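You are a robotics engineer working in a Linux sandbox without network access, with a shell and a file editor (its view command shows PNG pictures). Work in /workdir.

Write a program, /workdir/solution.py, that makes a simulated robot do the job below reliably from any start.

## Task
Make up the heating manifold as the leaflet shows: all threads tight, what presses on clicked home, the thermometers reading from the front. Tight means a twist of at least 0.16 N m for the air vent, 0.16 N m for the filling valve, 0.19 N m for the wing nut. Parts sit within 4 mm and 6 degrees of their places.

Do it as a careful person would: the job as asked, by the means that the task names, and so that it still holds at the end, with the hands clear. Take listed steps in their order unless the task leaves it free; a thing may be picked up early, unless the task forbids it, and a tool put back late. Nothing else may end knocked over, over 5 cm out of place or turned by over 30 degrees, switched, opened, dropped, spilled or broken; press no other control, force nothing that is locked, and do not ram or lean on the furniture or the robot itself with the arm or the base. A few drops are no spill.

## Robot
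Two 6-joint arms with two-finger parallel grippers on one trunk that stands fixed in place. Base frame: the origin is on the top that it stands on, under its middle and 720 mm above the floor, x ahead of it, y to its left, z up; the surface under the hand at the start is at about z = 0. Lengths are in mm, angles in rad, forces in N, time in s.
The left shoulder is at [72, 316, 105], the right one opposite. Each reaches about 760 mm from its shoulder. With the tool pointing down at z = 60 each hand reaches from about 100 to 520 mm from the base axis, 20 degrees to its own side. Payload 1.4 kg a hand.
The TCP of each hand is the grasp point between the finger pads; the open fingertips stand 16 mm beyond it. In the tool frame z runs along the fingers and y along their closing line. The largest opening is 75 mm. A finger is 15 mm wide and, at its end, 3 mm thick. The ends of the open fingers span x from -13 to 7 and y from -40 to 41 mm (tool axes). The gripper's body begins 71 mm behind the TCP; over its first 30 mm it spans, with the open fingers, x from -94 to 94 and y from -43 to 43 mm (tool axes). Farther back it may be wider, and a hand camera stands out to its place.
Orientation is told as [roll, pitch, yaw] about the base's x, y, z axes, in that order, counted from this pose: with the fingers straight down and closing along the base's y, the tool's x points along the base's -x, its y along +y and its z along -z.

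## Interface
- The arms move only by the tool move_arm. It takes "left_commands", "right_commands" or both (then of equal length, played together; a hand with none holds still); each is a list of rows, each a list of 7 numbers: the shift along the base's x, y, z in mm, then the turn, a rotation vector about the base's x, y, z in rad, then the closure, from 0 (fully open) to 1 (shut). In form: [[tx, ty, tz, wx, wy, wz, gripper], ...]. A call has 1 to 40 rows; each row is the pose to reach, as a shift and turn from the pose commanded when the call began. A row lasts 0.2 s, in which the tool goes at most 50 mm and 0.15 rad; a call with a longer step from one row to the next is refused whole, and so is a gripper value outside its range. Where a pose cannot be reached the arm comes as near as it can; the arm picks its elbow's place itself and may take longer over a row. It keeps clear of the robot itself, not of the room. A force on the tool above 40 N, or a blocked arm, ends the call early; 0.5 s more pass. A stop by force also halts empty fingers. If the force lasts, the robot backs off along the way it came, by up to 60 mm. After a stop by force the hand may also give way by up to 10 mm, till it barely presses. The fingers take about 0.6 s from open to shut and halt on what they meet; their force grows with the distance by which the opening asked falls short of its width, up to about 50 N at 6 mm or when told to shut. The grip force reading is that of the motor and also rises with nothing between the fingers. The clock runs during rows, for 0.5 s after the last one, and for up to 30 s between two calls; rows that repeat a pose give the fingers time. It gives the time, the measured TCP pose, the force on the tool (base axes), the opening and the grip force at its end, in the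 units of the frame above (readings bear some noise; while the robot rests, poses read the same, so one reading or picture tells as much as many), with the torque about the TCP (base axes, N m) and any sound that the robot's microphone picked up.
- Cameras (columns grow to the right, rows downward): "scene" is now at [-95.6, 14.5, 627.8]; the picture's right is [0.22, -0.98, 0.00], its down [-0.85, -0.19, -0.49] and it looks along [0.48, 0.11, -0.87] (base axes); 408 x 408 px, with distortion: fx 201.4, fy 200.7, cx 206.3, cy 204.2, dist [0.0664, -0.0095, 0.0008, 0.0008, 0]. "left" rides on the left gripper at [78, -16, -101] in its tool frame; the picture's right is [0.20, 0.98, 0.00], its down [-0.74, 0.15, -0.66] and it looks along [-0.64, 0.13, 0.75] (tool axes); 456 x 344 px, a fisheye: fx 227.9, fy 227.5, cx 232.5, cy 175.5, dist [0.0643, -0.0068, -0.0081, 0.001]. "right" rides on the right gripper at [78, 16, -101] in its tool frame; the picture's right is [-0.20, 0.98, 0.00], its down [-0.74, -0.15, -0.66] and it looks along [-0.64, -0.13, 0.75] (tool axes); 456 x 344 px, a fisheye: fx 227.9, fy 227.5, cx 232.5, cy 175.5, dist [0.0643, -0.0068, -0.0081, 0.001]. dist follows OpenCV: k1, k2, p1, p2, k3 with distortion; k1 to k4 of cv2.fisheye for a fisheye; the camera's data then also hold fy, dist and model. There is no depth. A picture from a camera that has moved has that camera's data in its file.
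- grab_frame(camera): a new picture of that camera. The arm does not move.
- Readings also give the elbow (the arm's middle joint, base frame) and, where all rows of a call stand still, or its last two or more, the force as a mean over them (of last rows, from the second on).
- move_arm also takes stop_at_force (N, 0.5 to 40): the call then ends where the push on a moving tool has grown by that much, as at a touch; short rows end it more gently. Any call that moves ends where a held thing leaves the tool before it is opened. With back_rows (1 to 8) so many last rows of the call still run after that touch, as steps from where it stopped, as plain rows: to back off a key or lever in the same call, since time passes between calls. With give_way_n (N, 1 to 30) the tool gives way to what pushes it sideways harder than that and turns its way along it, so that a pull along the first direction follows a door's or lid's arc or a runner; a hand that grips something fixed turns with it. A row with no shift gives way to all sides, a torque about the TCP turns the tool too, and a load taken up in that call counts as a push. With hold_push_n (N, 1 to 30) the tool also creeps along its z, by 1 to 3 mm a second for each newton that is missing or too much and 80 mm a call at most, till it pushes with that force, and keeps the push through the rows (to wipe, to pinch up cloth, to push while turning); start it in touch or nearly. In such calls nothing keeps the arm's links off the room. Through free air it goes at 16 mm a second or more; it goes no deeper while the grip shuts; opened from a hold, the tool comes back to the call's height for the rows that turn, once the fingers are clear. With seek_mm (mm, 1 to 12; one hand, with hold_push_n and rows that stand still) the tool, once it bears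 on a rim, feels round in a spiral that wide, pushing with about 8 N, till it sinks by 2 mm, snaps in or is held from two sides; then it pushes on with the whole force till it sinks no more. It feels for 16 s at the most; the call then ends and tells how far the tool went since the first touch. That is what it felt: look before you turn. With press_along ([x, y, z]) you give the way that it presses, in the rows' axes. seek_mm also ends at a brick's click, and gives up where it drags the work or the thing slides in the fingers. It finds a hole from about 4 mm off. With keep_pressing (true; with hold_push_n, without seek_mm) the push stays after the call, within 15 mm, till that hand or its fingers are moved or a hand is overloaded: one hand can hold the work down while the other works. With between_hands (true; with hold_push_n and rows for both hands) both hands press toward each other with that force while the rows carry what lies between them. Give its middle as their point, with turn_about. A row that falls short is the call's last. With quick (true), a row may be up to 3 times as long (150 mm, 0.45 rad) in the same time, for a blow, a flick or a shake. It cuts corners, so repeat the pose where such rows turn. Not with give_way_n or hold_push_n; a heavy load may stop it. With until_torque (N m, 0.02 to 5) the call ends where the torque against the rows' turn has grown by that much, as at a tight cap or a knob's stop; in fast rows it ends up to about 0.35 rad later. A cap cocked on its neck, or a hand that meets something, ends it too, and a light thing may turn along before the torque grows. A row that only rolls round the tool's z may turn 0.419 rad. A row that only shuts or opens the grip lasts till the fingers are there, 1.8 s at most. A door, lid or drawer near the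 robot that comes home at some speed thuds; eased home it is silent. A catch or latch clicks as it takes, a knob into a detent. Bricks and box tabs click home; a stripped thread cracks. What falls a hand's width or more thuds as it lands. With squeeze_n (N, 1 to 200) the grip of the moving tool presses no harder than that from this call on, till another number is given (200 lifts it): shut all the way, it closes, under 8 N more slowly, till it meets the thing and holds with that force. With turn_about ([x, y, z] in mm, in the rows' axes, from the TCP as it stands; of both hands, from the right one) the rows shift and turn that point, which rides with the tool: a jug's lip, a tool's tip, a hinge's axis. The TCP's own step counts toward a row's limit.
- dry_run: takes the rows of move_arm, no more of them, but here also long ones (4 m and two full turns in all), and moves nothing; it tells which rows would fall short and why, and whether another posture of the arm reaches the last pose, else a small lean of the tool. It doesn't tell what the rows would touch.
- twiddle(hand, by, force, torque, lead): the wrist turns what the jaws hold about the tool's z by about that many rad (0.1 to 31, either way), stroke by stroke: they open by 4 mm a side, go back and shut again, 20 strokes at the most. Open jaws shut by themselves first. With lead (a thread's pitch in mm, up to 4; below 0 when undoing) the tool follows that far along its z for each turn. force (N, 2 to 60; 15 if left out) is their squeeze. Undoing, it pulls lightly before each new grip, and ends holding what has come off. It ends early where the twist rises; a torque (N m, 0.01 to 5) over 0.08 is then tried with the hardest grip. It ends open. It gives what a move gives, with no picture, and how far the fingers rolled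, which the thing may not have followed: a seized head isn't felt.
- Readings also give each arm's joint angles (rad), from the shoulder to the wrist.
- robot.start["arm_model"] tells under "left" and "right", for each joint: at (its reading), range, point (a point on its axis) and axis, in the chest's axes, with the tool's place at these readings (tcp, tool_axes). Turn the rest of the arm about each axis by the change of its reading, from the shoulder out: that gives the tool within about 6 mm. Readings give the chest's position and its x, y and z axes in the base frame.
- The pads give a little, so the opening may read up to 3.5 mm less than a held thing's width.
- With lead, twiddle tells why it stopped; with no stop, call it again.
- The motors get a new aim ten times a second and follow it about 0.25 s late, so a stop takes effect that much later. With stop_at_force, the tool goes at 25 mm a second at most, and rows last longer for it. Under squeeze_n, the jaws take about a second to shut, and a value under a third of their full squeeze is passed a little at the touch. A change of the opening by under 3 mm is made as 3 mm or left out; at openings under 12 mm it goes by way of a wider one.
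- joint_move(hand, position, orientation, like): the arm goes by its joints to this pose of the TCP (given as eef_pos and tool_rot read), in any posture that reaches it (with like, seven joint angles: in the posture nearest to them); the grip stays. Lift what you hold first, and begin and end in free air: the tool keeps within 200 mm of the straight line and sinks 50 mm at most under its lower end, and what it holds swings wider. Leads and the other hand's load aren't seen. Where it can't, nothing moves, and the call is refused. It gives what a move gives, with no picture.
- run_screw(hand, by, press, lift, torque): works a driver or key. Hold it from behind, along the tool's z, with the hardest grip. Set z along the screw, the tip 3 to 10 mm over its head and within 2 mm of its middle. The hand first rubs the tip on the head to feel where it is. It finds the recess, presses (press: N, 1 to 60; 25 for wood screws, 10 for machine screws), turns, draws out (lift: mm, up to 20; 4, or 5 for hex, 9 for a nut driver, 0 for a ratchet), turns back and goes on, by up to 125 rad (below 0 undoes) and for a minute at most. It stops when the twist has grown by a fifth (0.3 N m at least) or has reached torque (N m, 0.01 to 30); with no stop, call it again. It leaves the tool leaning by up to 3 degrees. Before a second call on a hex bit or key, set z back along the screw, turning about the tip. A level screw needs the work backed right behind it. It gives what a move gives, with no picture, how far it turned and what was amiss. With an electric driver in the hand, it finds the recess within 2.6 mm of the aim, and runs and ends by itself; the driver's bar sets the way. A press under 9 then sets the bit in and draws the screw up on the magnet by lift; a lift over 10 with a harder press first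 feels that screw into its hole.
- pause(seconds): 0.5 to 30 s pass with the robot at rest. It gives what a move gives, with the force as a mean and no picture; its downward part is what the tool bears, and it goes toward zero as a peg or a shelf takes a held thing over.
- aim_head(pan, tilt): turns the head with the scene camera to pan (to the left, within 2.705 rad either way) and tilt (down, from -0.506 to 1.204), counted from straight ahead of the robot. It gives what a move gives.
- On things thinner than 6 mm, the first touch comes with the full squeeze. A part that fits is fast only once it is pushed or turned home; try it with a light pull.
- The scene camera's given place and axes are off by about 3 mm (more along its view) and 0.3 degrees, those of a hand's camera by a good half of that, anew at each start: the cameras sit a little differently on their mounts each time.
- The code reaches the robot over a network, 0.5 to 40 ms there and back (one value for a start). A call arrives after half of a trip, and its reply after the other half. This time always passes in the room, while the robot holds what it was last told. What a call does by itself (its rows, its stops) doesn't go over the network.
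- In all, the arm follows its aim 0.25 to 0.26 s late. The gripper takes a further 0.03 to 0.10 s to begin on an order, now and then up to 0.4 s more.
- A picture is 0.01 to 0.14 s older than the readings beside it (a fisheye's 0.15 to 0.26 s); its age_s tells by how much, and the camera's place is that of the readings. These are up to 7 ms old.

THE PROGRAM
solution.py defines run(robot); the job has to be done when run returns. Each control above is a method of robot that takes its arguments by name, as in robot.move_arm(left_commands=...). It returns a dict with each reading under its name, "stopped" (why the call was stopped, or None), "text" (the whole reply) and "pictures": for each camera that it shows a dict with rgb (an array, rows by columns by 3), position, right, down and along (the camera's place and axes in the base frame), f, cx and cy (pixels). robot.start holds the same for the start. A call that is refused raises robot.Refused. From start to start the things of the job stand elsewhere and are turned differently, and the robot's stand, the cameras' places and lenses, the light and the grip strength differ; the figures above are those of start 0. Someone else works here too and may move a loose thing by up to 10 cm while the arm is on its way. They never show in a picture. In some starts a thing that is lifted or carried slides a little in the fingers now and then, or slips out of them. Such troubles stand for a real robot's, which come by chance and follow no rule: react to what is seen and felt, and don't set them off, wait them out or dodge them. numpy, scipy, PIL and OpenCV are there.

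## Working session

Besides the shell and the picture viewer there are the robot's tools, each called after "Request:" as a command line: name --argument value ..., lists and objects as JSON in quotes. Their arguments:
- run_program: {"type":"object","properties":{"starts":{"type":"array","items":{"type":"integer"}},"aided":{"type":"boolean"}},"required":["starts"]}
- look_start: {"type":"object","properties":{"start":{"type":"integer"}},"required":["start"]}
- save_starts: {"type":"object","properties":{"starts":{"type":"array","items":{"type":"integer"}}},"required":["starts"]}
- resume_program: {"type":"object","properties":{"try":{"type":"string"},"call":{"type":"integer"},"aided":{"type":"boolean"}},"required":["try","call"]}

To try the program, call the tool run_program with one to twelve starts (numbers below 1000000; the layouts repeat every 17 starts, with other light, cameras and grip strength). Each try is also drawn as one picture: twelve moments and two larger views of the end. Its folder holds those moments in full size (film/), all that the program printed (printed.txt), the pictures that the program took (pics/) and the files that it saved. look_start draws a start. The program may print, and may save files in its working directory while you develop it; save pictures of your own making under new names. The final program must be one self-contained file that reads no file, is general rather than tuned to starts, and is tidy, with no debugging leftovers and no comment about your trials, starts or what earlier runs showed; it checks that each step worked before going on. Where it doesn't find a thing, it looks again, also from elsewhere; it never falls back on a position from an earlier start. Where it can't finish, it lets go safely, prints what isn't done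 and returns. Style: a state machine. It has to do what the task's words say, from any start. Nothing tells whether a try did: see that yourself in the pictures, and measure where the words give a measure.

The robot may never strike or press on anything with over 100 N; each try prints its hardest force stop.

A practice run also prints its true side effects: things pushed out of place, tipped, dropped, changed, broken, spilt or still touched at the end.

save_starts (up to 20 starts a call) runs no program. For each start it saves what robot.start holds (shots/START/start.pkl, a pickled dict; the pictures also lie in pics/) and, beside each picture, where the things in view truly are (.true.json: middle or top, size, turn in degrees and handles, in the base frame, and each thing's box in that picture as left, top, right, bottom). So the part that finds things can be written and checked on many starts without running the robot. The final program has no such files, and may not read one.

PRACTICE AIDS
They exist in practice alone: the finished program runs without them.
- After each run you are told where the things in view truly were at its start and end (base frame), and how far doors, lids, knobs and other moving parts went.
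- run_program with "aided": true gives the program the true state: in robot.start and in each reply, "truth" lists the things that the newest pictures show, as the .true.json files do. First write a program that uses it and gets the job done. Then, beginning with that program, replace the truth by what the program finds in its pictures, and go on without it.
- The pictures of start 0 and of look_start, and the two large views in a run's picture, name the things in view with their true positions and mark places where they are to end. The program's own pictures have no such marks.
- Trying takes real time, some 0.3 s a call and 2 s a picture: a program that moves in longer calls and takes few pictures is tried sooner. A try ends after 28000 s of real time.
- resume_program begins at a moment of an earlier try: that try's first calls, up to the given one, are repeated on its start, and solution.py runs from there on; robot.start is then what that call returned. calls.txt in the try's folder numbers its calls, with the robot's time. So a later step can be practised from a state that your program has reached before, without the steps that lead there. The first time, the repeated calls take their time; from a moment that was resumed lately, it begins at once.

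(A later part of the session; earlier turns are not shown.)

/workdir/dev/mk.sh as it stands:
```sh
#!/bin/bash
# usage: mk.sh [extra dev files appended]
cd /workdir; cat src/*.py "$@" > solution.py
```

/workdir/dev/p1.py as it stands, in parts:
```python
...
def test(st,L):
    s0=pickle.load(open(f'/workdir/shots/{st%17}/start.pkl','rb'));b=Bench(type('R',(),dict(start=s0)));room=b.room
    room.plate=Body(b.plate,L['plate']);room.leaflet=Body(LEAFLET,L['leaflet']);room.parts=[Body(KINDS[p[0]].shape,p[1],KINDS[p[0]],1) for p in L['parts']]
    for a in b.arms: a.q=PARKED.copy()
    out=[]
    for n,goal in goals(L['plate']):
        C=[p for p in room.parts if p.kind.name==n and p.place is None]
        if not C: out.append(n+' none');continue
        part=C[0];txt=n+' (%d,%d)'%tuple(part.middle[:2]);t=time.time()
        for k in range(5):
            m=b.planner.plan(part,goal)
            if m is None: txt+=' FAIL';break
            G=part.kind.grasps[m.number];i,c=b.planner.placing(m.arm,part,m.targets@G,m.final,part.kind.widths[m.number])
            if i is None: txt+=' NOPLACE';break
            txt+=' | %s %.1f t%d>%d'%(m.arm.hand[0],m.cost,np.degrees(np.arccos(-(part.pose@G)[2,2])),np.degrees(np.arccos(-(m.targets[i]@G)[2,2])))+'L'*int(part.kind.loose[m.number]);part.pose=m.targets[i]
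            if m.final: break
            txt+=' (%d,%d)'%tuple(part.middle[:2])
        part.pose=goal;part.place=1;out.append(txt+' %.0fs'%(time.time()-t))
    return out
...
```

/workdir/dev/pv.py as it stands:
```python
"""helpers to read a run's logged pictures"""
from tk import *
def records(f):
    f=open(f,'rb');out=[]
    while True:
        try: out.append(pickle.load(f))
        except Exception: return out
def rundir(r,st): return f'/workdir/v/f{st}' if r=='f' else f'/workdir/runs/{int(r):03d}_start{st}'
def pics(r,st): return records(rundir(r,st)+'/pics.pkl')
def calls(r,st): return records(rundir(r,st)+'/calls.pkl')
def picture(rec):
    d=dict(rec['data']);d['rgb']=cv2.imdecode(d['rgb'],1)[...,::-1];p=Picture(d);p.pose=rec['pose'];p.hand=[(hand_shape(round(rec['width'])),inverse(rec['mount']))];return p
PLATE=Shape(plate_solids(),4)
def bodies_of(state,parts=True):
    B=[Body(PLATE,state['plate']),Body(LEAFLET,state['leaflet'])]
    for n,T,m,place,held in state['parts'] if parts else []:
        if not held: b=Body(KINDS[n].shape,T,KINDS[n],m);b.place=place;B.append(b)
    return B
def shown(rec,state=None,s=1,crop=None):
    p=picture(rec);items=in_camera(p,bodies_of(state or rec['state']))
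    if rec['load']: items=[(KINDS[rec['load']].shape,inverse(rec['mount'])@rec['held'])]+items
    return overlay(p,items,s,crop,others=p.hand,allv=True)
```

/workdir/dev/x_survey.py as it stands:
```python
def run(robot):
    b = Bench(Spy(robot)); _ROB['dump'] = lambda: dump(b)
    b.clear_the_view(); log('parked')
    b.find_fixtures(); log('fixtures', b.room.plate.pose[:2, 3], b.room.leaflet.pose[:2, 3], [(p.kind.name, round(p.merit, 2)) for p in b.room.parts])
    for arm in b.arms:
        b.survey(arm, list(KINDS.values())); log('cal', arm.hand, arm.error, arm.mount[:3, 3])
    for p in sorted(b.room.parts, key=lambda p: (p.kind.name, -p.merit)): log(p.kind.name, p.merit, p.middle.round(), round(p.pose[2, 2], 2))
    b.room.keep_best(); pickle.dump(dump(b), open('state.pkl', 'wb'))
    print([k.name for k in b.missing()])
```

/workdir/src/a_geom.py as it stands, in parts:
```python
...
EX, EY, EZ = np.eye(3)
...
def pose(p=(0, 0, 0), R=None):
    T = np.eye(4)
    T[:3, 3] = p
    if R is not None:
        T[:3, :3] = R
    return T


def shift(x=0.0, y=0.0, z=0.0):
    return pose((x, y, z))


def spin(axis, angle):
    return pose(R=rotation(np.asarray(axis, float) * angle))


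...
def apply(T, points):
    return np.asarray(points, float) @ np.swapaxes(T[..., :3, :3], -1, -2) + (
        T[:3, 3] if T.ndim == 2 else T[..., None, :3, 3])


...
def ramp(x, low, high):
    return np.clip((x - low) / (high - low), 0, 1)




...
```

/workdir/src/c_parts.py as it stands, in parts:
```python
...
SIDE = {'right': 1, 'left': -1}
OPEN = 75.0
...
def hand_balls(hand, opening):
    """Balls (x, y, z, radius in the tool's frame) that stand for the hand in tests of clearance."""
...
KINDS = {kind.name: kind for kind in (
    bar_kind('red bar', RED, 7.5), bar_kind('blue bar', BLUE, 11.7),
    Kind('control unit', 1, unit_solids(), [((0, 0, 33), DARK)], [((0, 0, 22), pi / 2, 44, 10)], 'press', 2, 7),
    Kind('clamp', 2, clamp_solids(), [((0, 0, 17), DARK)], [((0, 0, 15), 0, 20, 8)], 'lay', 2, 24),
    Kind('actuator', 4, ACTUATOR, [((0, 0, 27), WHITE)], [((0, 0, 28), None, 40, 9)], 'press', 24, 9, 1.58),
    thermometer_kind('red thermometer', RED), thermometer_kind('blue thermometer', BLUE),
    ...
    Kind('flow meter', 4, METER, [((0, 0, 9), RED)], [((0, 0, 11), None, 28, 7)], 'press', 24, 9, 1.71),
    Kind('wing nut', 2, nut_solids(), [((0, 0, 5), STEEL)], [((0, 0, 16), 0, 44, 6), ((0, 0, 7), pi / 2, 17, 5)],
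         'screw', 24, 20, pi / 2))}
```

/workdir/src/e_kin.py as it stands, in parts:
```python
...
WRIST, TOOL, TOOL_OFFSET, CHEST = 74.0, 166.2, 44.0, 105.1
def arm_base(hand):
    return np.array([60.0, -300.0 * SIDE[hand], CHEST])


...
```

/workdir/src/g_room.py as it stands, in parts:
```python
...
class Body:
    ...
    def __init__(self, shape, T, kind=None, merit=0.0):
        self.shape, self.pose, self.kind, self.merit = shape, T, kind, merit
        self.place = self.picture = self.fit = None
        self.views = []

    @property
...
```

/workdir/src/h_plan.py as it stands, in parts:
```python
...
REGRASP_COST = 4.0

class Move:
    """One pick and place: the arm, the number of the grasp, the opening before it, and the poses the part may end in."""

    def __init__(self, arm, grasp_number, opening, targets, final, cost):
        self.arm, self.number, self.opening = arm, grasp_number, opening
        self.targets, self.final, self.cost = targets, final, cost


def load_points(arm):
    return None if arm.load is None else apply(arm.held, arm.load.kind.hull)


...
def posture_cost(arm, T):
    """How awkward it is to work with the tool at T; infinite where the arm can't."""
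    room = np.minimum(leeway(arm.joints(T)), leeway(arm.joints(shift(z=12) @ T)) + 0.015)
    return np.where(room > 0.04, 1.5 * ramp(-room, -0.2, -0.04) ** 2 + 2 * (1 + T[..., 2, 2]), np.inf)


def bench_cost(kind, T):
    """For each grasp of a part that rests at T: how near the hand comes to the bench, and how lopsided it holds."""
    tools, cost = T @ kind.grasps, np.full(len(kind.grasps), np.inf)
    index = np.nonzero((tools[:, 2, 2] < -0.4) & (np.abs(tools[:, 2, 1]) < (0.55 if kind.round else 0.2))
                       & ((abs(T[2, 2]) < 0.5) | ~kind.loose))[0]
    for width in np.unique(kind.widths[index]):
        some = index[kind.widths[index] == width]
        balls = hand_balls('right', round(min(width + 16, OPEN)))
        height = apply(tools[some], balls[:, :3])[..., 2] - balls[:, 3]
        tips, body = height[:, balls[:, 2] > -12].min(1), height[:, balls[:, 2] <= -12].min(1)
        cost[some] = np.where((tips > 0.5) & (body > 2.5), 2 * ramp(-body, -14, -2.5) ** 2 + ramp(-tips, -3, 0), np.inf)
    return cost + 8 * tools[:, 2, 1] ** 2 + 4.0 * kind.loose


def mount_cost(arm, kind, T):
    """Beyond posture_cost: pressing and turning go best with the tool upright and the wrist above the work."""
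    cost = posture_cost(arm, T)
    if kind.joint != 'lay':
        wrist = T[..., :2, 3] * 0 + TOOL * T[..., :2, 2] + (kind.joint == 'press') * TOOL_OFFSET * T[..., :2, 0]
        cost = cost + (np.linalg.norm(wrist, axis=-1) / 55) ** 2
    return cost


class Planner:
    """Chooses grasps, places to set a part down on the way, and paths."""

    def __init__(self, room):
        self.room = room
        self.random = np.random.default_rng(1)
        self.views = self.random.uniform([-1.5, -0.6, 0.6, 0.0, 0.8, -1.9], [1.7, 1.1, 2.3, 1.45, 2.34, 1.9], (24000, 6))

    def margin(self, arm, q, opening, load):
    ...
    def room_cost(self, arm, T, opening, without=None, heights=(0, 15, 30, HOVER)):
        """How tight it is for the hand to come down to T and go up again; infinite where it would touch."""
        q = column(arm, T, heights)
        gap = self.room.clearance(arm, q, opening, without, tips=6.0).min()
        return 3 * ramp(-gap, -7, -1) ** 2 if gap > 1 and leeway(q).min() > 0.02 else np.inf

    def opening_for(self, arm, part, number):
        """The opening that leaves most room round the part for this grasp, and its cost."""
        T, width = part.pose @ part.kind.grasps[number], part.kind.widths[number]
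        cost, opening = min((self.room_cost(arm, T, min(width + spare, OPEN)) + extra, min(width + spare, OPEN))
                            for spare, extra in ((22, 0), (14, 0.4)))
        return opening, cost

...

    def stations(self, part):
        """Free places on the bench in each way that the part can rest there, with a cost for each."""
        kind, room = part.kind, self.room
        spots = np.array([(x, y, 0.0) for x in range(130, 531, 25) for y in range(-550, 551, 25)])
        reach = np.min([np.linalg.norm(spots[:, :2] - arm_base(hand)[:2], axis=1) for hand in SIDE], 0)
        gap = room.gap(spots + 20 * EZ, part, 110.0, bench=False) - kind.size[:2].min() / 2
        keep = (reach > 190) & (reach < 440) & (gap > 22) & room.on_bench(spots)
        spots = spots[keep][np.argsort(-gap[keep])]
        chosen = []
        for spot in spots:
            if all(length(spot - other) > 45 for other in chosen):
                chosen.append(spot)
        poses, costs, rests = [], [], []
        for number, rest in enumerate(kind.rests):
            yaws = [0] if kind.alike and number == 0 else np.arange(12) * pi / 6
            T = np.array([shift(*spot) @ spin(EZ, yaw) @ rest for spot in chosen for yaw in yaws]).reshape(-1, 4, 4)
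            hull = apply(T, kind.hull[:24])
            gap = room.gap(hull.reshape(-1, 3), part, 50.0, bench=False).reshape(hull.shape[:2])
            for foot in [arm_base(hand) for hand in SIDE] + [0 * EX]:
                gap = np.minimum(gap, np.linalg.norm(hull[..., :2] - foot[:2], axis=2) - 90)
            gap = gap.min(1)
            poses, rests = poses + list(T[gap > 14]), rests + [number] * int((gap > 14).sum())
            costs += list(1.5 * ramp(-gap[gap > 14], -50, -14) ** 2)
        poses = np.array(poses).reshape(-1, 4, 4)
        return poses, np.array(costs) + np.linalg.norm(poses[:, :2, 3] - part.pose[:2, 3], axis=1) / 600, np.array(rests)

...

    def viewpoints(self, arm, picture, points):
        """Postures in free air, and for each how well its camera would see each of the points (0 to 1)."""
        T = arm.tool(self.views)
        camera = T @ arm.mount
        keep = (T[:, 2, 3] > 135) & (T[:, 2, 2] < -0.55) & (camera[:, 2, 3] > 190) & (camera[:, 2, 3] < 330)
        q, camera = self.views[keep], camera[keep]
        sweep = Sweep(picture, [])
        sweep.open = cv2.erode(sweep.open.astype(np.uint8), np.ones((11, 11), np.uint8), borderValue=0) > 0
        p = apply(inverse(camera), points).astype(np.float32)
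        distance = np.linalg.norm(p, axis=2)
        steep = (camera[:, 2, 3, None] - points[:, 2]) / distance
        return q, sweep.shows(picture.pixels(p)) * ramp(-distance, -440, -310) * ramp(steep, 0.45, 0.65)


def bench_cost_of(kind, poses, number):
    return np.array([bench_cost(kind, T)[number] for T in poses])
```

View /workdir/start0/pics/000_scene.png

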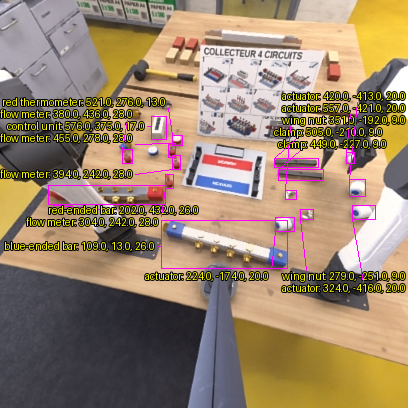

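```bash
cd /workdir && export OMP_NUM_THREADS=1 && dev/mk.sh dev/logger.py dev/x_survey.py && time python3 dev/fake.py 0 2>&1 | tail -20; cat v/f0/log.txt | tail -32; cat dev/tk.py; cat dev/crops.py; ls runs runs/011_start3
```

```text
['blue thermometer', 'air vent', 'filling valve']
t 187.76548612699955
true right [ 0.001 -0.001  0.008  0.003 -0.011  0.011  0.754 -0.793 -2.463  0.001 -0.021  0.003  0.008  0.013  0.005] [  79.49    17.154 -102.161]
true left [-0.017 -0.002 -0.015 -0.022 -0.011 -0.009  0.754 -0.793 -2.463  0.001 -0.021  0.003  0.008  0.013  0.005] [  78.805  -14.165 -101.093]
     0    10   4 parked
     5    12   7 fixtures [402.02   54.916] [603.722  35.071] [('red bar', 0.87), ('blue bar', 0.81)]
    34    95  55 cal right [ 0.001 -0.001  0.01   0.003 -0.012  0.01   1.277  0.025 -3.004  0.001 -0.021  0.001  0.007  0.012  0.006] [  79.521   17.37  -102.687]
    77   188 104 cal left [-0.016 -0.001 -0.012 -0.023 -0.011 -0.01   1.32  -0.538 -3.007  0.001 -0.021  0.002  0.007  0.011  0.005] [  78.803  -14.462 -101.534]
    77   188 104 actuator 0.983 [ 324. -416.   20.] -0.01
    77   188 104 actuator 0.908 [ 557. -421.   20.] -0.01
    77   188 104 actuator 0.846 [ 224. -174.   20.] -0.01
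    77   188 104 actuator 0.376 [ 420. -413.   20.] -0.01
    77   188 104 blue bar 0.814 [109.  13.  26.] 1.0
    77   188 104 clamp 0.973 [ 449. -227.    9.] 1.0
    77   188 104 clamp 0.947 [ 505. -210.    9.] 1.0
    77   188 104 control unit 0.969 [576. 375.  16.] 1.0
    77   188 104 flow meter 0.992 [304. 242.  28.] 1.0
    77   188 104 flow meter 0.983 [380. 436.  28.] 1.0
    77   188 104 flow meter 0.949 [394. 242.  28.] 1.0
    77   188 104 flow meter 0.937 [455. 278.  28.] 1.0
    77   188 104 red bar 0.895 [203. 432.  26.] 1.0
    77   188 104 red thermometer 0.881 [521. 276.  13.] 1.0
    77   188 104 wing nut 0.991 [ 279. -251.    9.] 0.0
    77   188 104 wing nut 0.946 [ 350. -192.    9.] 0.0
import sys,glob,pickle,time,json,os
sys.path.insert(0,'/workdir/dev')
from vw import sheet,up
import numpy as np
np.set_printoptions(precision=3,suppress=True,linewidth=220)
for _f in sorted(glob.glob('/workdir/src/*.py')): exec(compile(open(_f).read(),_f,'exec'))
def overlay(pic,items,s=3,crop=None,flip=True,others=(),ground=WOOD,allv=False):
    im=up(pic.rgb.astype(np.uint8),s).copy();UV=[]
    for sh,T in items:
        oth=[x for x in items if x[0] is not sh or x[1] is not T]+list(others)
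        if allv:
            point,along,fa,fb,solid=sh.edges();sg=point-inverse(T)[:3,3];idx=np.nonzero((fa*sg).sum(1)*(fb*sg).sum(1)<0)[0]
            p=apply(T,point[idx]);d,_=first_hit([(sh,T)]+oth,unit(p));idx=idx[d>np.linalg.norm(p,axis=1)-1.5]
        else: idx=outline(pic,sh,T,oth,ground)[0]
        uv=pic.pixels(apply(T,sh.edges()[0][idx]));UV.append(uv)
        for u,v in (uv+0.5)*s-0.5: cv2.circle(im,(int(round(u)),int(round(v))),1 if s>2 else 0,(0,255,0),-1)
    if crop is not None:
        if np.isscalar(crop):
            c=pic.pixels(apply(items[0][1],items[0][0].corners.mean(0)));crop=(c[0]-crop,c[1]-crop,c[0]+crop,c[1]+crop)
        x0,y0,x1,y1=[int(v) for v in crop];P=400
        im=cv2.copyMakeBorder(im,P*s,P*s,P*s,P*s,cv2.BORDER_CONSTANT)[(y0+P)*s:(y1+P)*s,(x0+P)*s:(x1+P)*s]
    return im[::-1,::-1] if flip and pic.fisheye else im
def bundle(make,P,free,views,iters=3,span=2.5,spacing=2.0,verbose=True,ground=WOOD,pstd=3.0):
    """views: list of dict(pic,T,prior,others,anchor)"""
    P=dict(P);P0=dict(P)
    for it in range(iters):
        cache={}
        def get(arg):
            if arg not in cache:
                mk=(lambda Q:make(Q)) if arg is None else (lambda Q:make(Q,*arg))
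                sh=Shape(mk(P),spacing);E=sh.edges();D=[]
                for k in free:
                    Q=dict(P);Q[k]+=1e-5;e=Shape(mk(Q),spacing).edges()[0]
                    if len(e)!=len(E[0]): Q[k]-=2e-5;e=Shape(mk(Q),spacing).edges()[0];D.append((E[0]-e)/1e-5 if len(e)==len(E[0]) else 0*E[0])
                    else: D.append((e-E[0])/1e-5)
                cache[arg]=sh,E,np.array(D)
            return cache[arg]
        n=len(free);H=np.eye(n)/pstd**2;g=np.array([P0[k]-P[k] for k in free])/pstd**2;res=[]
        for v in views:
            sh,E,D=get(v.get('arg'));pic=v['pic'];sp=span if it==iters-1 or span<3 else span
            f=fit_edges(pic,sh,v['T'],v['prior'],v.get('others',()),v.get('ground',ground),spans=(sp,sp),anchor=v.get('anchor'));v['T']=T=f.pose;v['fit']=f
            if f.count<6: continue
            idx,normal,found,q,inner,outer=f.edges
            p=apply(T,E[0][idx]);uv=pic.pixels(p);miss=((found-uv)*normal).sum(1)
            rate=np.stack([((pic.pixels(p+0.1*e)-uv)*normal).sum(1)/0.1 for e in np.eye(3)],1)
            J=np.c_[rate,np.cross(p-T[:3,3],rate)];K=np.einsum('knj,nj->nk',D[:,idx],rate@T[:3,:3])
            w=q/(1+(miss/(0.4*sp))**2)**2/0.25
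            A=np.linalg.inv(J.T@(J*w[:,None])+v['prior']);B=K.T@(J*w[:,None]);gj=J.T@(w*miss)-v['prior']@difference(T,v.get('anchor',T))
            H+=K.T@(K*w[:,None])-B@A@B.T;g+=K.T@(w*miss)-B@A@gj;res.append(np.c_[miss,q,inner,outer])
        C=np.linalg.inv(H);d=C@g
        for k,x in zip(free,d): P[k]+=x
    res=np.vstack(res)
    if verbose:
        print(', '.join(f'{k}={P[k]:.2f}({s:.2f})' for k,s in zip(free,np.sqrt(np.diag(C)))))
        for a,b in sorted({(int(a),int(b)) for a,b in res[:,2:]}):
            m=res[(res[:,2]==a)&(res[:,3]==b)&(res[:,1]>0.1),0]
            if len(m)>30: print('  %d/%d n=%d med %.2f mad %.2f;'%(a,b,len(m),np.median(m),1.48*np.median(np.abs(m-np.median(m)))),end='')
        print()
    return P
from tk import *
import base
def truth(st):
    out={}
    for f in sorted(glob.glob(f'/workdir/shots/{st%17}/pics/*.true.json')):
        for t in json.load(open(f))['things']: out[(t['name'],tuple(t['centre']))]=t
    return list(out.values())
RUNS=[('006',0),('006',3),('007',0),('007',3),('005',0),('005',3),('005',2),('004',0),('008',0)]
_L={}
def log(run,st):
    if (run,st) not in _L: _L[run,st]=pickle.load(open(f'/workdir/runs/{run}_start{st}/log.pkl','rb'))
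    return _L[run,st]
def candidates(name,maxd=230):
    out=[]
    for run,st in RUNS:
        try: L=log(run,st)
        except Exception: continue
        for i,(cam,tag,d,r) in enumerate(L):
            if cam=='scene': continue
            for t in truth(st):
                if name not in t['name']: continue
                uv=base.project(d,[t['centre']])[0];dist=np.linalg.norm(np.array(t['centre'])-d['position'])
                if dist<maxd and 40<uv[0]<416 and 25<uv[1]<280 and (uv[1]<150 or 170<uv[0]<290): out.append((dist,run,st,i,t,uv))
    return sorted(out,key=lambda x:x[0])
def crop(run,st,i,uv,r,size=220):
    im=log(run,st)[i][2]['rgb'];im=cv2.copyMakeBorder(im,200,200,200,200,0);u,v=np.round(uv).astype(int)+200
    return cv2.resize(im[v-r:v+r,u-r:u+r],(size,size),interpolation=cv2.INTER_CUBIC)[::-1,::-1]
if __name__=='__main__':
    ims=[];lab=[]
    for name in sys.argv[2:]:
        C=candidates(name)[:int(sys.argv[1])]
        for dist,run,st,i,t,uv in C:
            ims.append(crop(run,st,i,uv,int(228/dist*(0.55*max(t['size'])+14))));lab.append(f'{run}/{st}/{i} d{dist:.0f} y{t["yaw"]:.0f} t{t["tilt"]}')
    sheet(ims,6,labels=lab)
runs:
002_start4
003_start0
004_start0
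005_start0
005_start2
005_start3
006_start0
006_start3
007_start0
007_start3
008_start0
009_start0
009_start1
009_start4
010_start0
010_start11
010_start4
011_start10
011_start3

runs/011_start3:
calls.pkl
calls.txt
film
film.png
log.txt
pics
pics.pkl
press.pkl
printed.txt
solution.py
state.pkl
steps.pkl
real	1m18.659s
user	1m14.984s
sys	0m2.575s
```

```bash
cd /workdir && python3 - <<'EOF'
import re
p='src/h_plan.py';s=open(p).read()
a=s.index("class Move:");b=s.index("def load_points")
s=s[:a]+'''class Move:
    """One pick and place: the arm, the number of the grasp, the opening before it, and the poses the part may end in."""

    def __init__(self, arm, number, opening, targets, final, cost):
        self.arm, self.number, self.opening = arm, number, opening
        self.targets, self.final, self.cost = targets, final, cost


'''+s[b:]
a=s.index("def mount_cost");b=s.index("class Planner")
s=s[:a]+'''def mount_cost(arm, kind, T):
    """Beyond posture_cost: pressing and turning go best with the tool upright and the wrist above the work."""
    cost = posture_cost(arm, T)
    if kind.joint != 'lay':
        wrist = TOOL * T[..., :2, 2] + (kind.joint == 'press') * TOOL_OFFSET * T[..., :2, 0]
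        cost = cost + (np.linalg.norm(wrist, axis=-1) / 55) ** 4
    return cost


'''+s[b:]
a=s.index("    def opening_for");b=s.index("    def stations")
s=s[:a]+'''    def best_tool(self, arm, tools, cost, openings, without):
        """Of these tool poses, each with a cost so far, the one that is best with the room it finds.

        Gives its whole cost, its number and the best of the openings, of which the first is preferred.
        """
        best = np.inf, None, None
        for k in np.argsort(cost)[:10]:
            for rank, opening in enumerate(np.minimum(openings, OPEN)):
                if cost[k] + 0.4 * rank < best[0]:
                    total = cost[k] + 0.4 * rank + self.room_cost(arm, tools[k], opening, without)
                    best = (total, k, opening) if total < best[0] else best
        return best

    def placing(self, arm, part, targets, grip, width, final):
        """Of the poses in which the part may be set down with this grasp, the best and its cost."""
        tools = targets @ grip
        cost = mount_cost(arm, part.kind, tools) if final else posture_cost(arm, tools) + 8 * tools[:, 2, 1] ** 2
        cost, k, _ = self.best_tool(arm, tools, cost, [width + 12], part)
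        return None if k is None else targets[k], cost

'''+s[b:]
a=s.index("        poses, costs, rests = [], [], []");b=s.index("    def viewpoints")
s=s[:a]+'''        poses, costs = [], []
        for number, rest in enumerate(kind.rests):
            yaws = [0] if kind.alike and number == 0 else np.arange(12) * pi / 6
            T = np.array([shift(*spot) @ spin(EZ, yaw) @ rest for spot in chosen for yaw in yaws]).reshape(-1, 4, 4)
            hull = apply(T, kind.hull[:24])
            gap = room.gap(hull.reshape(-1, 3), part, 50.0, bench=False).reshape(hull.shape[:2])
            for foot in [arm_base(hand) for hand in SIDE] + [0 * EX]:
                gap = np.minimum(gap, np.linalg.norm(hull[..., :2] - foot[:2], axis=2) - 90)
            gap = gap.min(1)
            poses.append(T[gap > 14])
            costs.append(1.5 * ramp(-gap[gap > 14], -50, -14) ** 2 + np.linalg.norm(T[gap > 14, :2, 3] - part.pose[:2, 3], axis=1) / 600)
        return poses, np.concatenate(costs)

    def visit_costs(self, kind, poses):
        """For each arm, pose (all resting alike) and family of grasps: the cost of working there, were nothing in the way."""
        costs = np.full((len(self.room.arms), len(poses), kind.family.max() + 1), np.inf)
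        base = bench_cost(kind, poses[0])
        usable = np.nonzero(base < np.inf)[0]
        for a, arm in enumerate(self.room.arms):
            cost = posture_cost(arm, poses[:, None] @ kind.grasps[usable]) + base[usable]
            for k, family in enumerate(kind.family[usable]):
                costs[a, :, family] = np.minimum(costs[a, :, family], cost[:, k])
        return costs

    @staticmethod
    def cheapest_way(visits, tolls, mounts):
        """The cost and the steps (arm, place, family) from place 0 to the goal (place -1), with two stops at most."""
        onward, values = [mounts], []
        for _ in range(2):
            values.append((visits + onward[-1][:, None]).min((0, 2)) + tolls)
            onward.append((visits + values[-1][:, None]).min(1))
        totals = [(visits[:, 0] + cost).min() for cost in onward]
        steps, place = [], 0
        for stops in range(int(np.argmin(totals)), -1, -1):
            a, family = np.unravel_index(np.argmin(visits[:, place] + onward[stops]), mounts.shape)
            steps.append((a, place, family))
            place = int(np.argmin(visits[a, :, family] + values[stops - 1])) if stops else -1
            steps.append((a, place, family))
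        return min(totals), steps

    def plan(self, part, goal):
        """The next move on the part's cheapest way to its goal, or None.

        The way is first sought as if nothing stood about; then the room at each of its steps is checked.
        """
        kind, arms = part.kind, self.room.arms
        first = np.unique(kind.family, return_index=True)[1]
        goals, poses, tolls = goal @ kind.turns, part.pose[None], np.array([np.inf])
        mounts = np.array([mount_cost(arm, kind, goals[:, None] @ kind.grasps[first]).min(0) for arm in arms])
        mounts[:, kind.loose[first]] = np.inf
        visits, checked, widened = self.visit_costs(kind, poses), {}, False
        for _ in range(400):
            total, steps = self.cheapest_way(visits, tolls, mounts)
            if total > REGRASP_COST + 2 and not widened:
                stations, costs = self.stations(part)
                visits = np.concatenate([visits] + [self.visit_costs(kind, T) for T in stations if len(T)], 1)
                poses, tolls, widened = np.concatenate([poses] + stations), np.r_[tolls, costs + REGRASP_COST], True
                continue
            if total == np.inf:
                break
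            unchecked = [step for step in steps if step not in checked]
            if not unchecked:
                (a, _, family), (_, place, _) = steps[:2]
                number, opening = checked[steps[0]]
                targets = goals if place < 0 else poses[place] @ kind.turns[:None if kind.alike and not kind.loose[number] else 1]
                return Move(arms[a], number, opening, targets, place < 0, total)
            a, place, family = step = unchecked[0]
            members, width = np.nonzero(kind.family == family)[0], kind.widths[first[family]]
            if place < 0:
                checked[step], mounts[a, family] = self.placing(arms[a], part, goals, kind.grasps[members[0]], width, True)
                continue
            tools = poses[place] @ kind.grasps[members]
            cost = posture_cost(arms[a], tools) + bench_cost(kind, poses[place], members)
            for hand, tool in part.failures * (place == 0):
                alike = np.linalg.norm(tools[:, :3, :3] - tool[:3, :3], axis=(1, 2)) < 0.5
                cost = cost + 3.0 * alike * (hand == arms[a].hand)
            visits[a, place, family], k, opening = self.best_tool(arms[a], tools, cost, [width + 22, width + 14],
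                                                                  part if place else None)
            checked[step] = None if k is None else (members[k], opening)
        return None

'''+s[b:]
s=s[:s.index("\n\ndef bench_cost_of")]
a=s.index("def bench_cost(");b=s.index("def mount_cost")
s=s[:a]+'''def bench_cost(kind, T, numbers=slice(None)):
    """For grasps of a part that rests at T: how near the hand comes to the bench, and how lopsided it holds."""
    tools, widths, loose = T @ kind.grasps[numbers], kind.widths[numbers], kind.loose[numbers]
    cost = np.full(len(tools), np.inf)
    index = np.nonzero((tools[:, 2, 2] < -0.4) & (np.abs(tools[:, 2, 1]) < (0.55 if kind.round else 0.2))
                       & ((abs(T[2, 2]) < 0.5) | ~loose))[0]
    for width in np.unique(widths[index]):
        some = index[widths[index] == width]
        balls = hand_balls('right', round(min(width + 16, OPEN)))
        height = apply(tools[some], balls[:, :3])[..., 2] - balls[:, 3]
        tips, body = height[:, balls[:, 2] > -12].min(1), height[:, balls[:, 2] <= -12].min(1)
        cost[some] = np.where((tips > 0.5) & (body > 2.5), 2 * ramp(-body, -14, -2.5) ** 2 + ramp(-tips, -3, 0), np.inf)
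    return cost + 8 * tools[:, 2, 1] ** 2 + 4.0 * loose


'''+s[b:]
open(p,'w').write(s)
p='src/g_room.py';s=open(p).read()
s=s.replace("        self.views = []\n","        self.views, self.failures = [], []\n")
open(p,'w').write(s)
p='dev/p1.py';s=open(p).read()
s=s.replace("i,c=b.planner.placing(m.arm,part,m.targets@G,m.final,part.kind.widths[m.number])","i,c=b.planner.placing(m.arm,part,m.targets,G,part.kind.widths[m.number],m.final)").replace("m.targets[i]","i")
open(p,'w').write(s)
EOF
export OMP_NUM_THREADS=1; cd dev; (python3 p1.py 10:0 > /tmp/a.txt 2>&1 &); python3 p1.py 11:10; sleep 1; cat /tmp/a.txt
```

```text
11:10
control unit (416,276) | l 5.0 t0>0 (180,-25) | r 0.3 t7>7 0s
red bar (195,215) | r 2.9 t22>22 0s
blue bar (255,-375) | r 2.2 t14>14 0s
clamp (491,-410) | r 0.0 t7>7 0s
clamp (166,-385) | r 0.0 t0>0 0s
wing nut (676,-569) FAIL 1s
wing nut (757,203) FAIL 1s
flow meter (327,58) | r 0.5 t14>14 0s
flow meter (336,141) | r 0.5 t14>14 0s
flow meter (352,325) | l 4.7 t7>7 (280,125) | r 0.5 t14>14 2s
flow meter (384,156) | r 1.2 t22>22 0s
actuator (362,-399) | r 9.6 t0>0 (255,-450) | r 5.4 t45>45 (255,-450) | r 0.1 t7>7 3s
actuator (345,-630) | r 5.6 t45>45 (305,-550) | r 0.1 t7>7 1s
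actuator (392,-489) | r 5.4 t45>45 (380,-500) | r 0.1 t7>7 1s
actuator (557,-345) | r 7.1 t47>45 (480,-400) | r 0.1 t7>7 1s
red thermometer (491,96) | l 0.4 t14>14 0s
blue thermometer (411,81) | l 0.2 t7>7 0s
filling valve (490,263) | l 9.6 t0>0 (480,275) | l 5.6 t45>45 (280,125) | r 0.0 t0>0 3s
air vent (562,97) | l 10.7 t29>29 (480,275) | l 5.7 t45>45 (280,125) | r 0.1 t0>0 3s
10:0
control unit (575,386) | l 1.0 t22>22 0s
red bar (205,428) | l 3.0 t6>7 0s
blue bar (113,7) | l 1.4 t29>29 0s
clamp (451,-218) | r 4.5 t0>0 (180,-75) | l 0.0 t0>0 0s
clamp (508,-199) | r 0.0 t7>7 0s
wing nut (283,-244) | r 39.1 t1>0 (255,-250) | r 34.9 t37>52 2s
wing nut (354,-182) | r 40.6 t15>14 (380,-225) | r 34.9 t37>52 2s
flow meter (300,247) | l 2.7 t29>29 1s
flow meter (371,442) | l 0.6 t14>14 0s
flow meter (390,247) | l 1.3 t15>14 0s
flow meter (450,284) | l 1.0 t22>22 0s
actuator (222,-172) | l 5.5 t45>45 (230,-125) | l 0.1 t7>7 1s
actuator (418,-412) | r 5.5 t45>45 (455,-425) | r 0.3 t14>14 1s
actuator (322,-416) | r 5.5 t45>45 (330,-450) | r 0.3 t14>14 2s
actuator (558,-414) | r 9.8 t14>14 (480,-425) | r 5.4 t45>45 (480,-425) | r 0.1 t7>7 3s
red thermometer (516,281) | l 0.2 t7>7 0s
blue thermometer (431,355) | l 0.2 t7>7 0s
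filling valve (434,476) | l 5.8 t44>45 (230,150) | r 0.0 t0>0 1s
air vent (632,516) | l 19.3 t37>37L (455,450) | l 6.0 t45>45 (230,150) | r 0.2 t7>7 2s
```

```bash
cd /workdir && sed -i 's/\[((0, 0, 16), 0, 44, 6), ((0, 0, 7), pi \/ 2, 17, 5)\]/[((0, 0, 16), 0, 44, 5), ((0, 0, 7), pi \/ 2, 17, 5)]/' src/c_parts.py && python3 - <<'EOF'
from pathlib import Path
import pickle,sys
sys.path.insert(0,'/workdir/dev')
from pv import *
C=calls(11,3)
for c in C[8:14]: print(c[0],c[1],{k:(v if not isinstance(v,list) else len(v)) for k,v in c[2].items()},list(c[3].keys()));print(c[3]['text'])
k=KINDS['wing nut']
for i in range(len(k.grasps)):
    if not k.loose[i] and k.widths[i]>40:
        c0,c1=bench_cost(k,k.rests[0],[i])[0],bench_cost(k,k.rests[1],[i])[0]
        if min(c0,c1)<np.inf: print(i,np.degrees(np.arccos(-k.grasps[i][2,2])).round(),c0.round(1),c1.round(1),end=' | ')
EOF
ls start0/pics v | head -80
```

```text
12 dry_run {'right_commands': 4} ['stopped', 'text', 'every row is in reach']
every row is in reach
13 move_arm {'right_commands': 9} ['stopped', 'text', 't', 'left_eef_pos', 'left_tool_rot', 'left_force', 'left_mean force', 'left_moment', 'left_width', 'left_grasp_force', 'left_joint angles', 'left_elbow', 'right_eef_pos', 'right_tool_rot', 'right_force', 'right_mean force', 'right_moment', 'right_width', 'right_grasp_force', 'right_joint angles', 'right_elbow', "right joints allow a turn about the tool's z of", 'chest position', 'chest axes', 'head pan, tilt']
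t: 23.1
left_eef_pos: [243.5, 584.3, 356.0]
left_tool_rot: [0.005, -0.946, 0.979]
left_force: [-1.0, -1.0, -1.2]
left_mean force: [-0.02, -0.38, -0.4]
left_moment: [-0.02, -0.03, 0.01]
left_width: 75.0
left_grasp_force: 0.1
left_joint angles: [-1.004, -0.154, 0.0, 1.246, 1.105, 1.557, -0.014]
left_elbow: [49.0, 283.1, 365.7]
right_eef_pos: [286.4, -27.2, 190.4]
right_tool_rot: [0.077, 0.162, -1.163]
right_force: [-1.5, -0.7, -2.4]
right_mean force: [-1.59, -1.21, -1.47]
right_moment: [0.02, -0.04, 0.03]
right_width: 75.0
right_grasp_force: 0.1
right_joint angles: [0.698, 0.157, 0.0, 1.435, 1.429, 1.438, 1.874]
right_elbow: [106.9, -260.8, 366.0]
right joints allow a turn about the tool's z of: [0.0, -1.222]
chest position: [-0.1, -0.1, 105.2]
chest axes: [[1.0, 0.0, 0.0], [0.0, 1.0, 0.0], [0.0, 0.0, 1.0]]
head pan, tilt: [-0.002, 0.998]
15 dry_run {'right_commands': 4} ['stopped', 'text', 'every row is in reach']
every row is in reach
16 move_arm {'right_commands': 9} ['stopped', 'text', 't', 'left_eef_pos', 'left_tool_rot', 'left_force', 'left_mean force', 'left_moment', 'left_width', 'left_grasp_force', 'left_joint angles', 'left_elbow', 'right_eef_pos', 'right_tool_rot', 'right_force', 'right_mean force', 'right_moment', 'right_width', 'right_grasp_force', 'right_joint angles', 'right_elbow', "right joints allow a turn about the tool's z of", 'chest position', 'chest axes', 'head pan, tilt']
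t: 25.9
left_eef_pos: [243.6, 584.3, 356.0]
left_tool_rot: [0.005, -0.946, 0.979]
left_force: [-0.4, -0.4, -0.1]
left_mean force: [-0.61, -0.46, -0.36]
left_moment: [0.01, -0.04, -0.03]
left_width: 75.0
left_grasp_force: 0.1
left_joint angles: [-1.002, -0.154, 0.0, 1.246, 1.103, 1.557, -0.014]
left_elbow: [49.0, 283.1, 365.7]
right_eef_pos: [524.3, -25.7, 173.9]
right_tool_rot: [0.059, 0.667, -1.506]
right_force: [-1.1, -1.1, -0.1]
right_mean force: [-1.87, -0.67, -0.59]
right_moment: [-0.03, 0.03, 0.0]
right_width: 75.0
right_grasp_force: 0.0
right_joint angles: [0.286, 0.89, 0.0, 0.606, 1.401, 0.942, 1.894]
right_elbow: [276.2, -236.0, 271.1]
right joints allow a turn about the tool's z of: [0.0, -0.175]
chest position: [-0.1, -0.1, 105.2]
chest axes: [[1.0, 0.0, 0.0], [0.0, 1.0, 0.0], [0.0, 0.0, 1.0]]
head pan, tilt: [-0.002, 0.998]
18 dry_run {'right_commands': 13} ['stopped', 'text', 'every row is in reach']
every row is in reach
19 move_arm {'right_commands': 24} ['stopped', 'text', 't', 'left_eef_pos', 'left_tool_rot', 'left_force', 'left_mean force', 'left_moment', 'left_width', 'left_grasp_force', 'left_joint angles', 'left_elbow', 'right_eef_pos', 'right_tool_rot', 'right_force', 'right_mean force', 'right_moment', 'right_width', 'right_grasp_force', 'right_joint angles', 'right_elbow', "right joints allow a turn about the tool's z of", 'chest position', 'chest axes', 'head pan, tilt']
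t: 31.7
left_eef_pos: [243.6, 584.5, 355.8]
left_tool_rot: [0.005, -0.946, 0.979]
left_force: [0.2, -0.9, -1.0]
left_mean force: [-0.37, -0.26, -0.53]
left_moment: [0.02, 0.0, -0.02]
left_width: 75.0
left_grasp_force: 0.1
left_joint angles: [-1.002, -0.154, 0.0, 1.244, 1.103, 1.557, -0.014]
left_elbow: [49.0, 283.1, 365.7]
right_eef_pos: [494.9, -148.3, 163.4]
right_tool_rot: [-0.3, -0.14, 1.017]
right_force: [1.2, 0.3, -0.4]
right_mean force: [1.97, 0.64, 0.33]
right_moment: [0.06, 0.0, -0.03]
right_width: 75.0
right_grasp_force: 0.2
right_joint angles: [0.452, 0.726, 0.0, 0.698, 1.438, 1.751, -0.571]
right_elbow: [236.0, -215.0, 303.0]
right joints allow a turn about the tool's z of: [2.793, -1.396]
chest position: [-0.1, -0.1, 105.2]
chest axes: [[1.0, 0.0, 0.0], [0.0, 1.0, 0.0], [0.0, 0.0, 1.0]]
head pan, tilt: [-0.002, 0.998]
0 135.0 inf 0.6 | 2 128.0 inf 0.6 | 4 120.0 inf 0.4 | 6 112.0 inf 0.3 | 8 105.0 inf 0.1 | 10 98.0 inf 0.0 | 12 90.0 inf 0.0 | 14 82.0 inf 0.0 | 16 75.0 inf 0.0 | 18 68.0 inf 0.0 | 20 60.0 inf 0.0 | 22 52.0 inf 0.4 | 24 45.0 0.0 inf | 25 45.0 0.0 inf | 26 38.0 0.0 inf | 27 38.0 0.0 inf | 28 30.0 0.0 inf | 29 30.0 0.0 inf | 30 23.0 0.0 inf | 31 23.0 0.0 inf | 32 15.0 0.0 inf | 33 15.0 0.0 inf | 34 8.0 0.0 inf | 35 8.0 0.0 inf | 36 0.0 0.0 inf | 37 0.0 0.0 inf | 38 8.0 0.0 inf | 39 8.0 0.0 inf | 40 15.0 0.0 inf | 41 15.0 0.0 inf | 42 23.0 0.0 inf | 43 23.0 0.0 inf | 44 30.0 0.0 inf | 45 30.0 0.0 inf | 46 38.0 0.0 inf | 47 38.0 0.0 inf | 48 45.0 0.3 inf | 49 45.0 0.3 0.6 | 51 52.0 inf 0.6 | 53 60.0 inf 0.4 | 55 68.0 inf 0.3 | 57 75.0 inf 0.1 | 59 82.0 inf 0.0 | 61 90.0 inf 0.0 | 63 98.0 inf 0.0 | 65 105.0 inf 0.0 | 67 112.0 inf 0.0 | 69 120.0 inf 0.0 | 71 128.0 inf 0.4 | start0/pics:
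000_left.json
000_left.png
000_right.json
000_right.png
000_scene.json
000_scene.png

v:
P.json
T.pkl
a.png
all.png
b.png
barT.pkl
c.png
cal.pkl
f0
f4
marks10_0.pkl
marks10_11.pkl
marks10_4.pkl
marks11_10.pkl
marks11_3.pkl
o1.txt
o2.txt
s0.png
self.pkl
sight10_0.pkl
sight10_11.pkl
sight10_4.pkl
sight11_10.pkl
sight11_3.pkl
```

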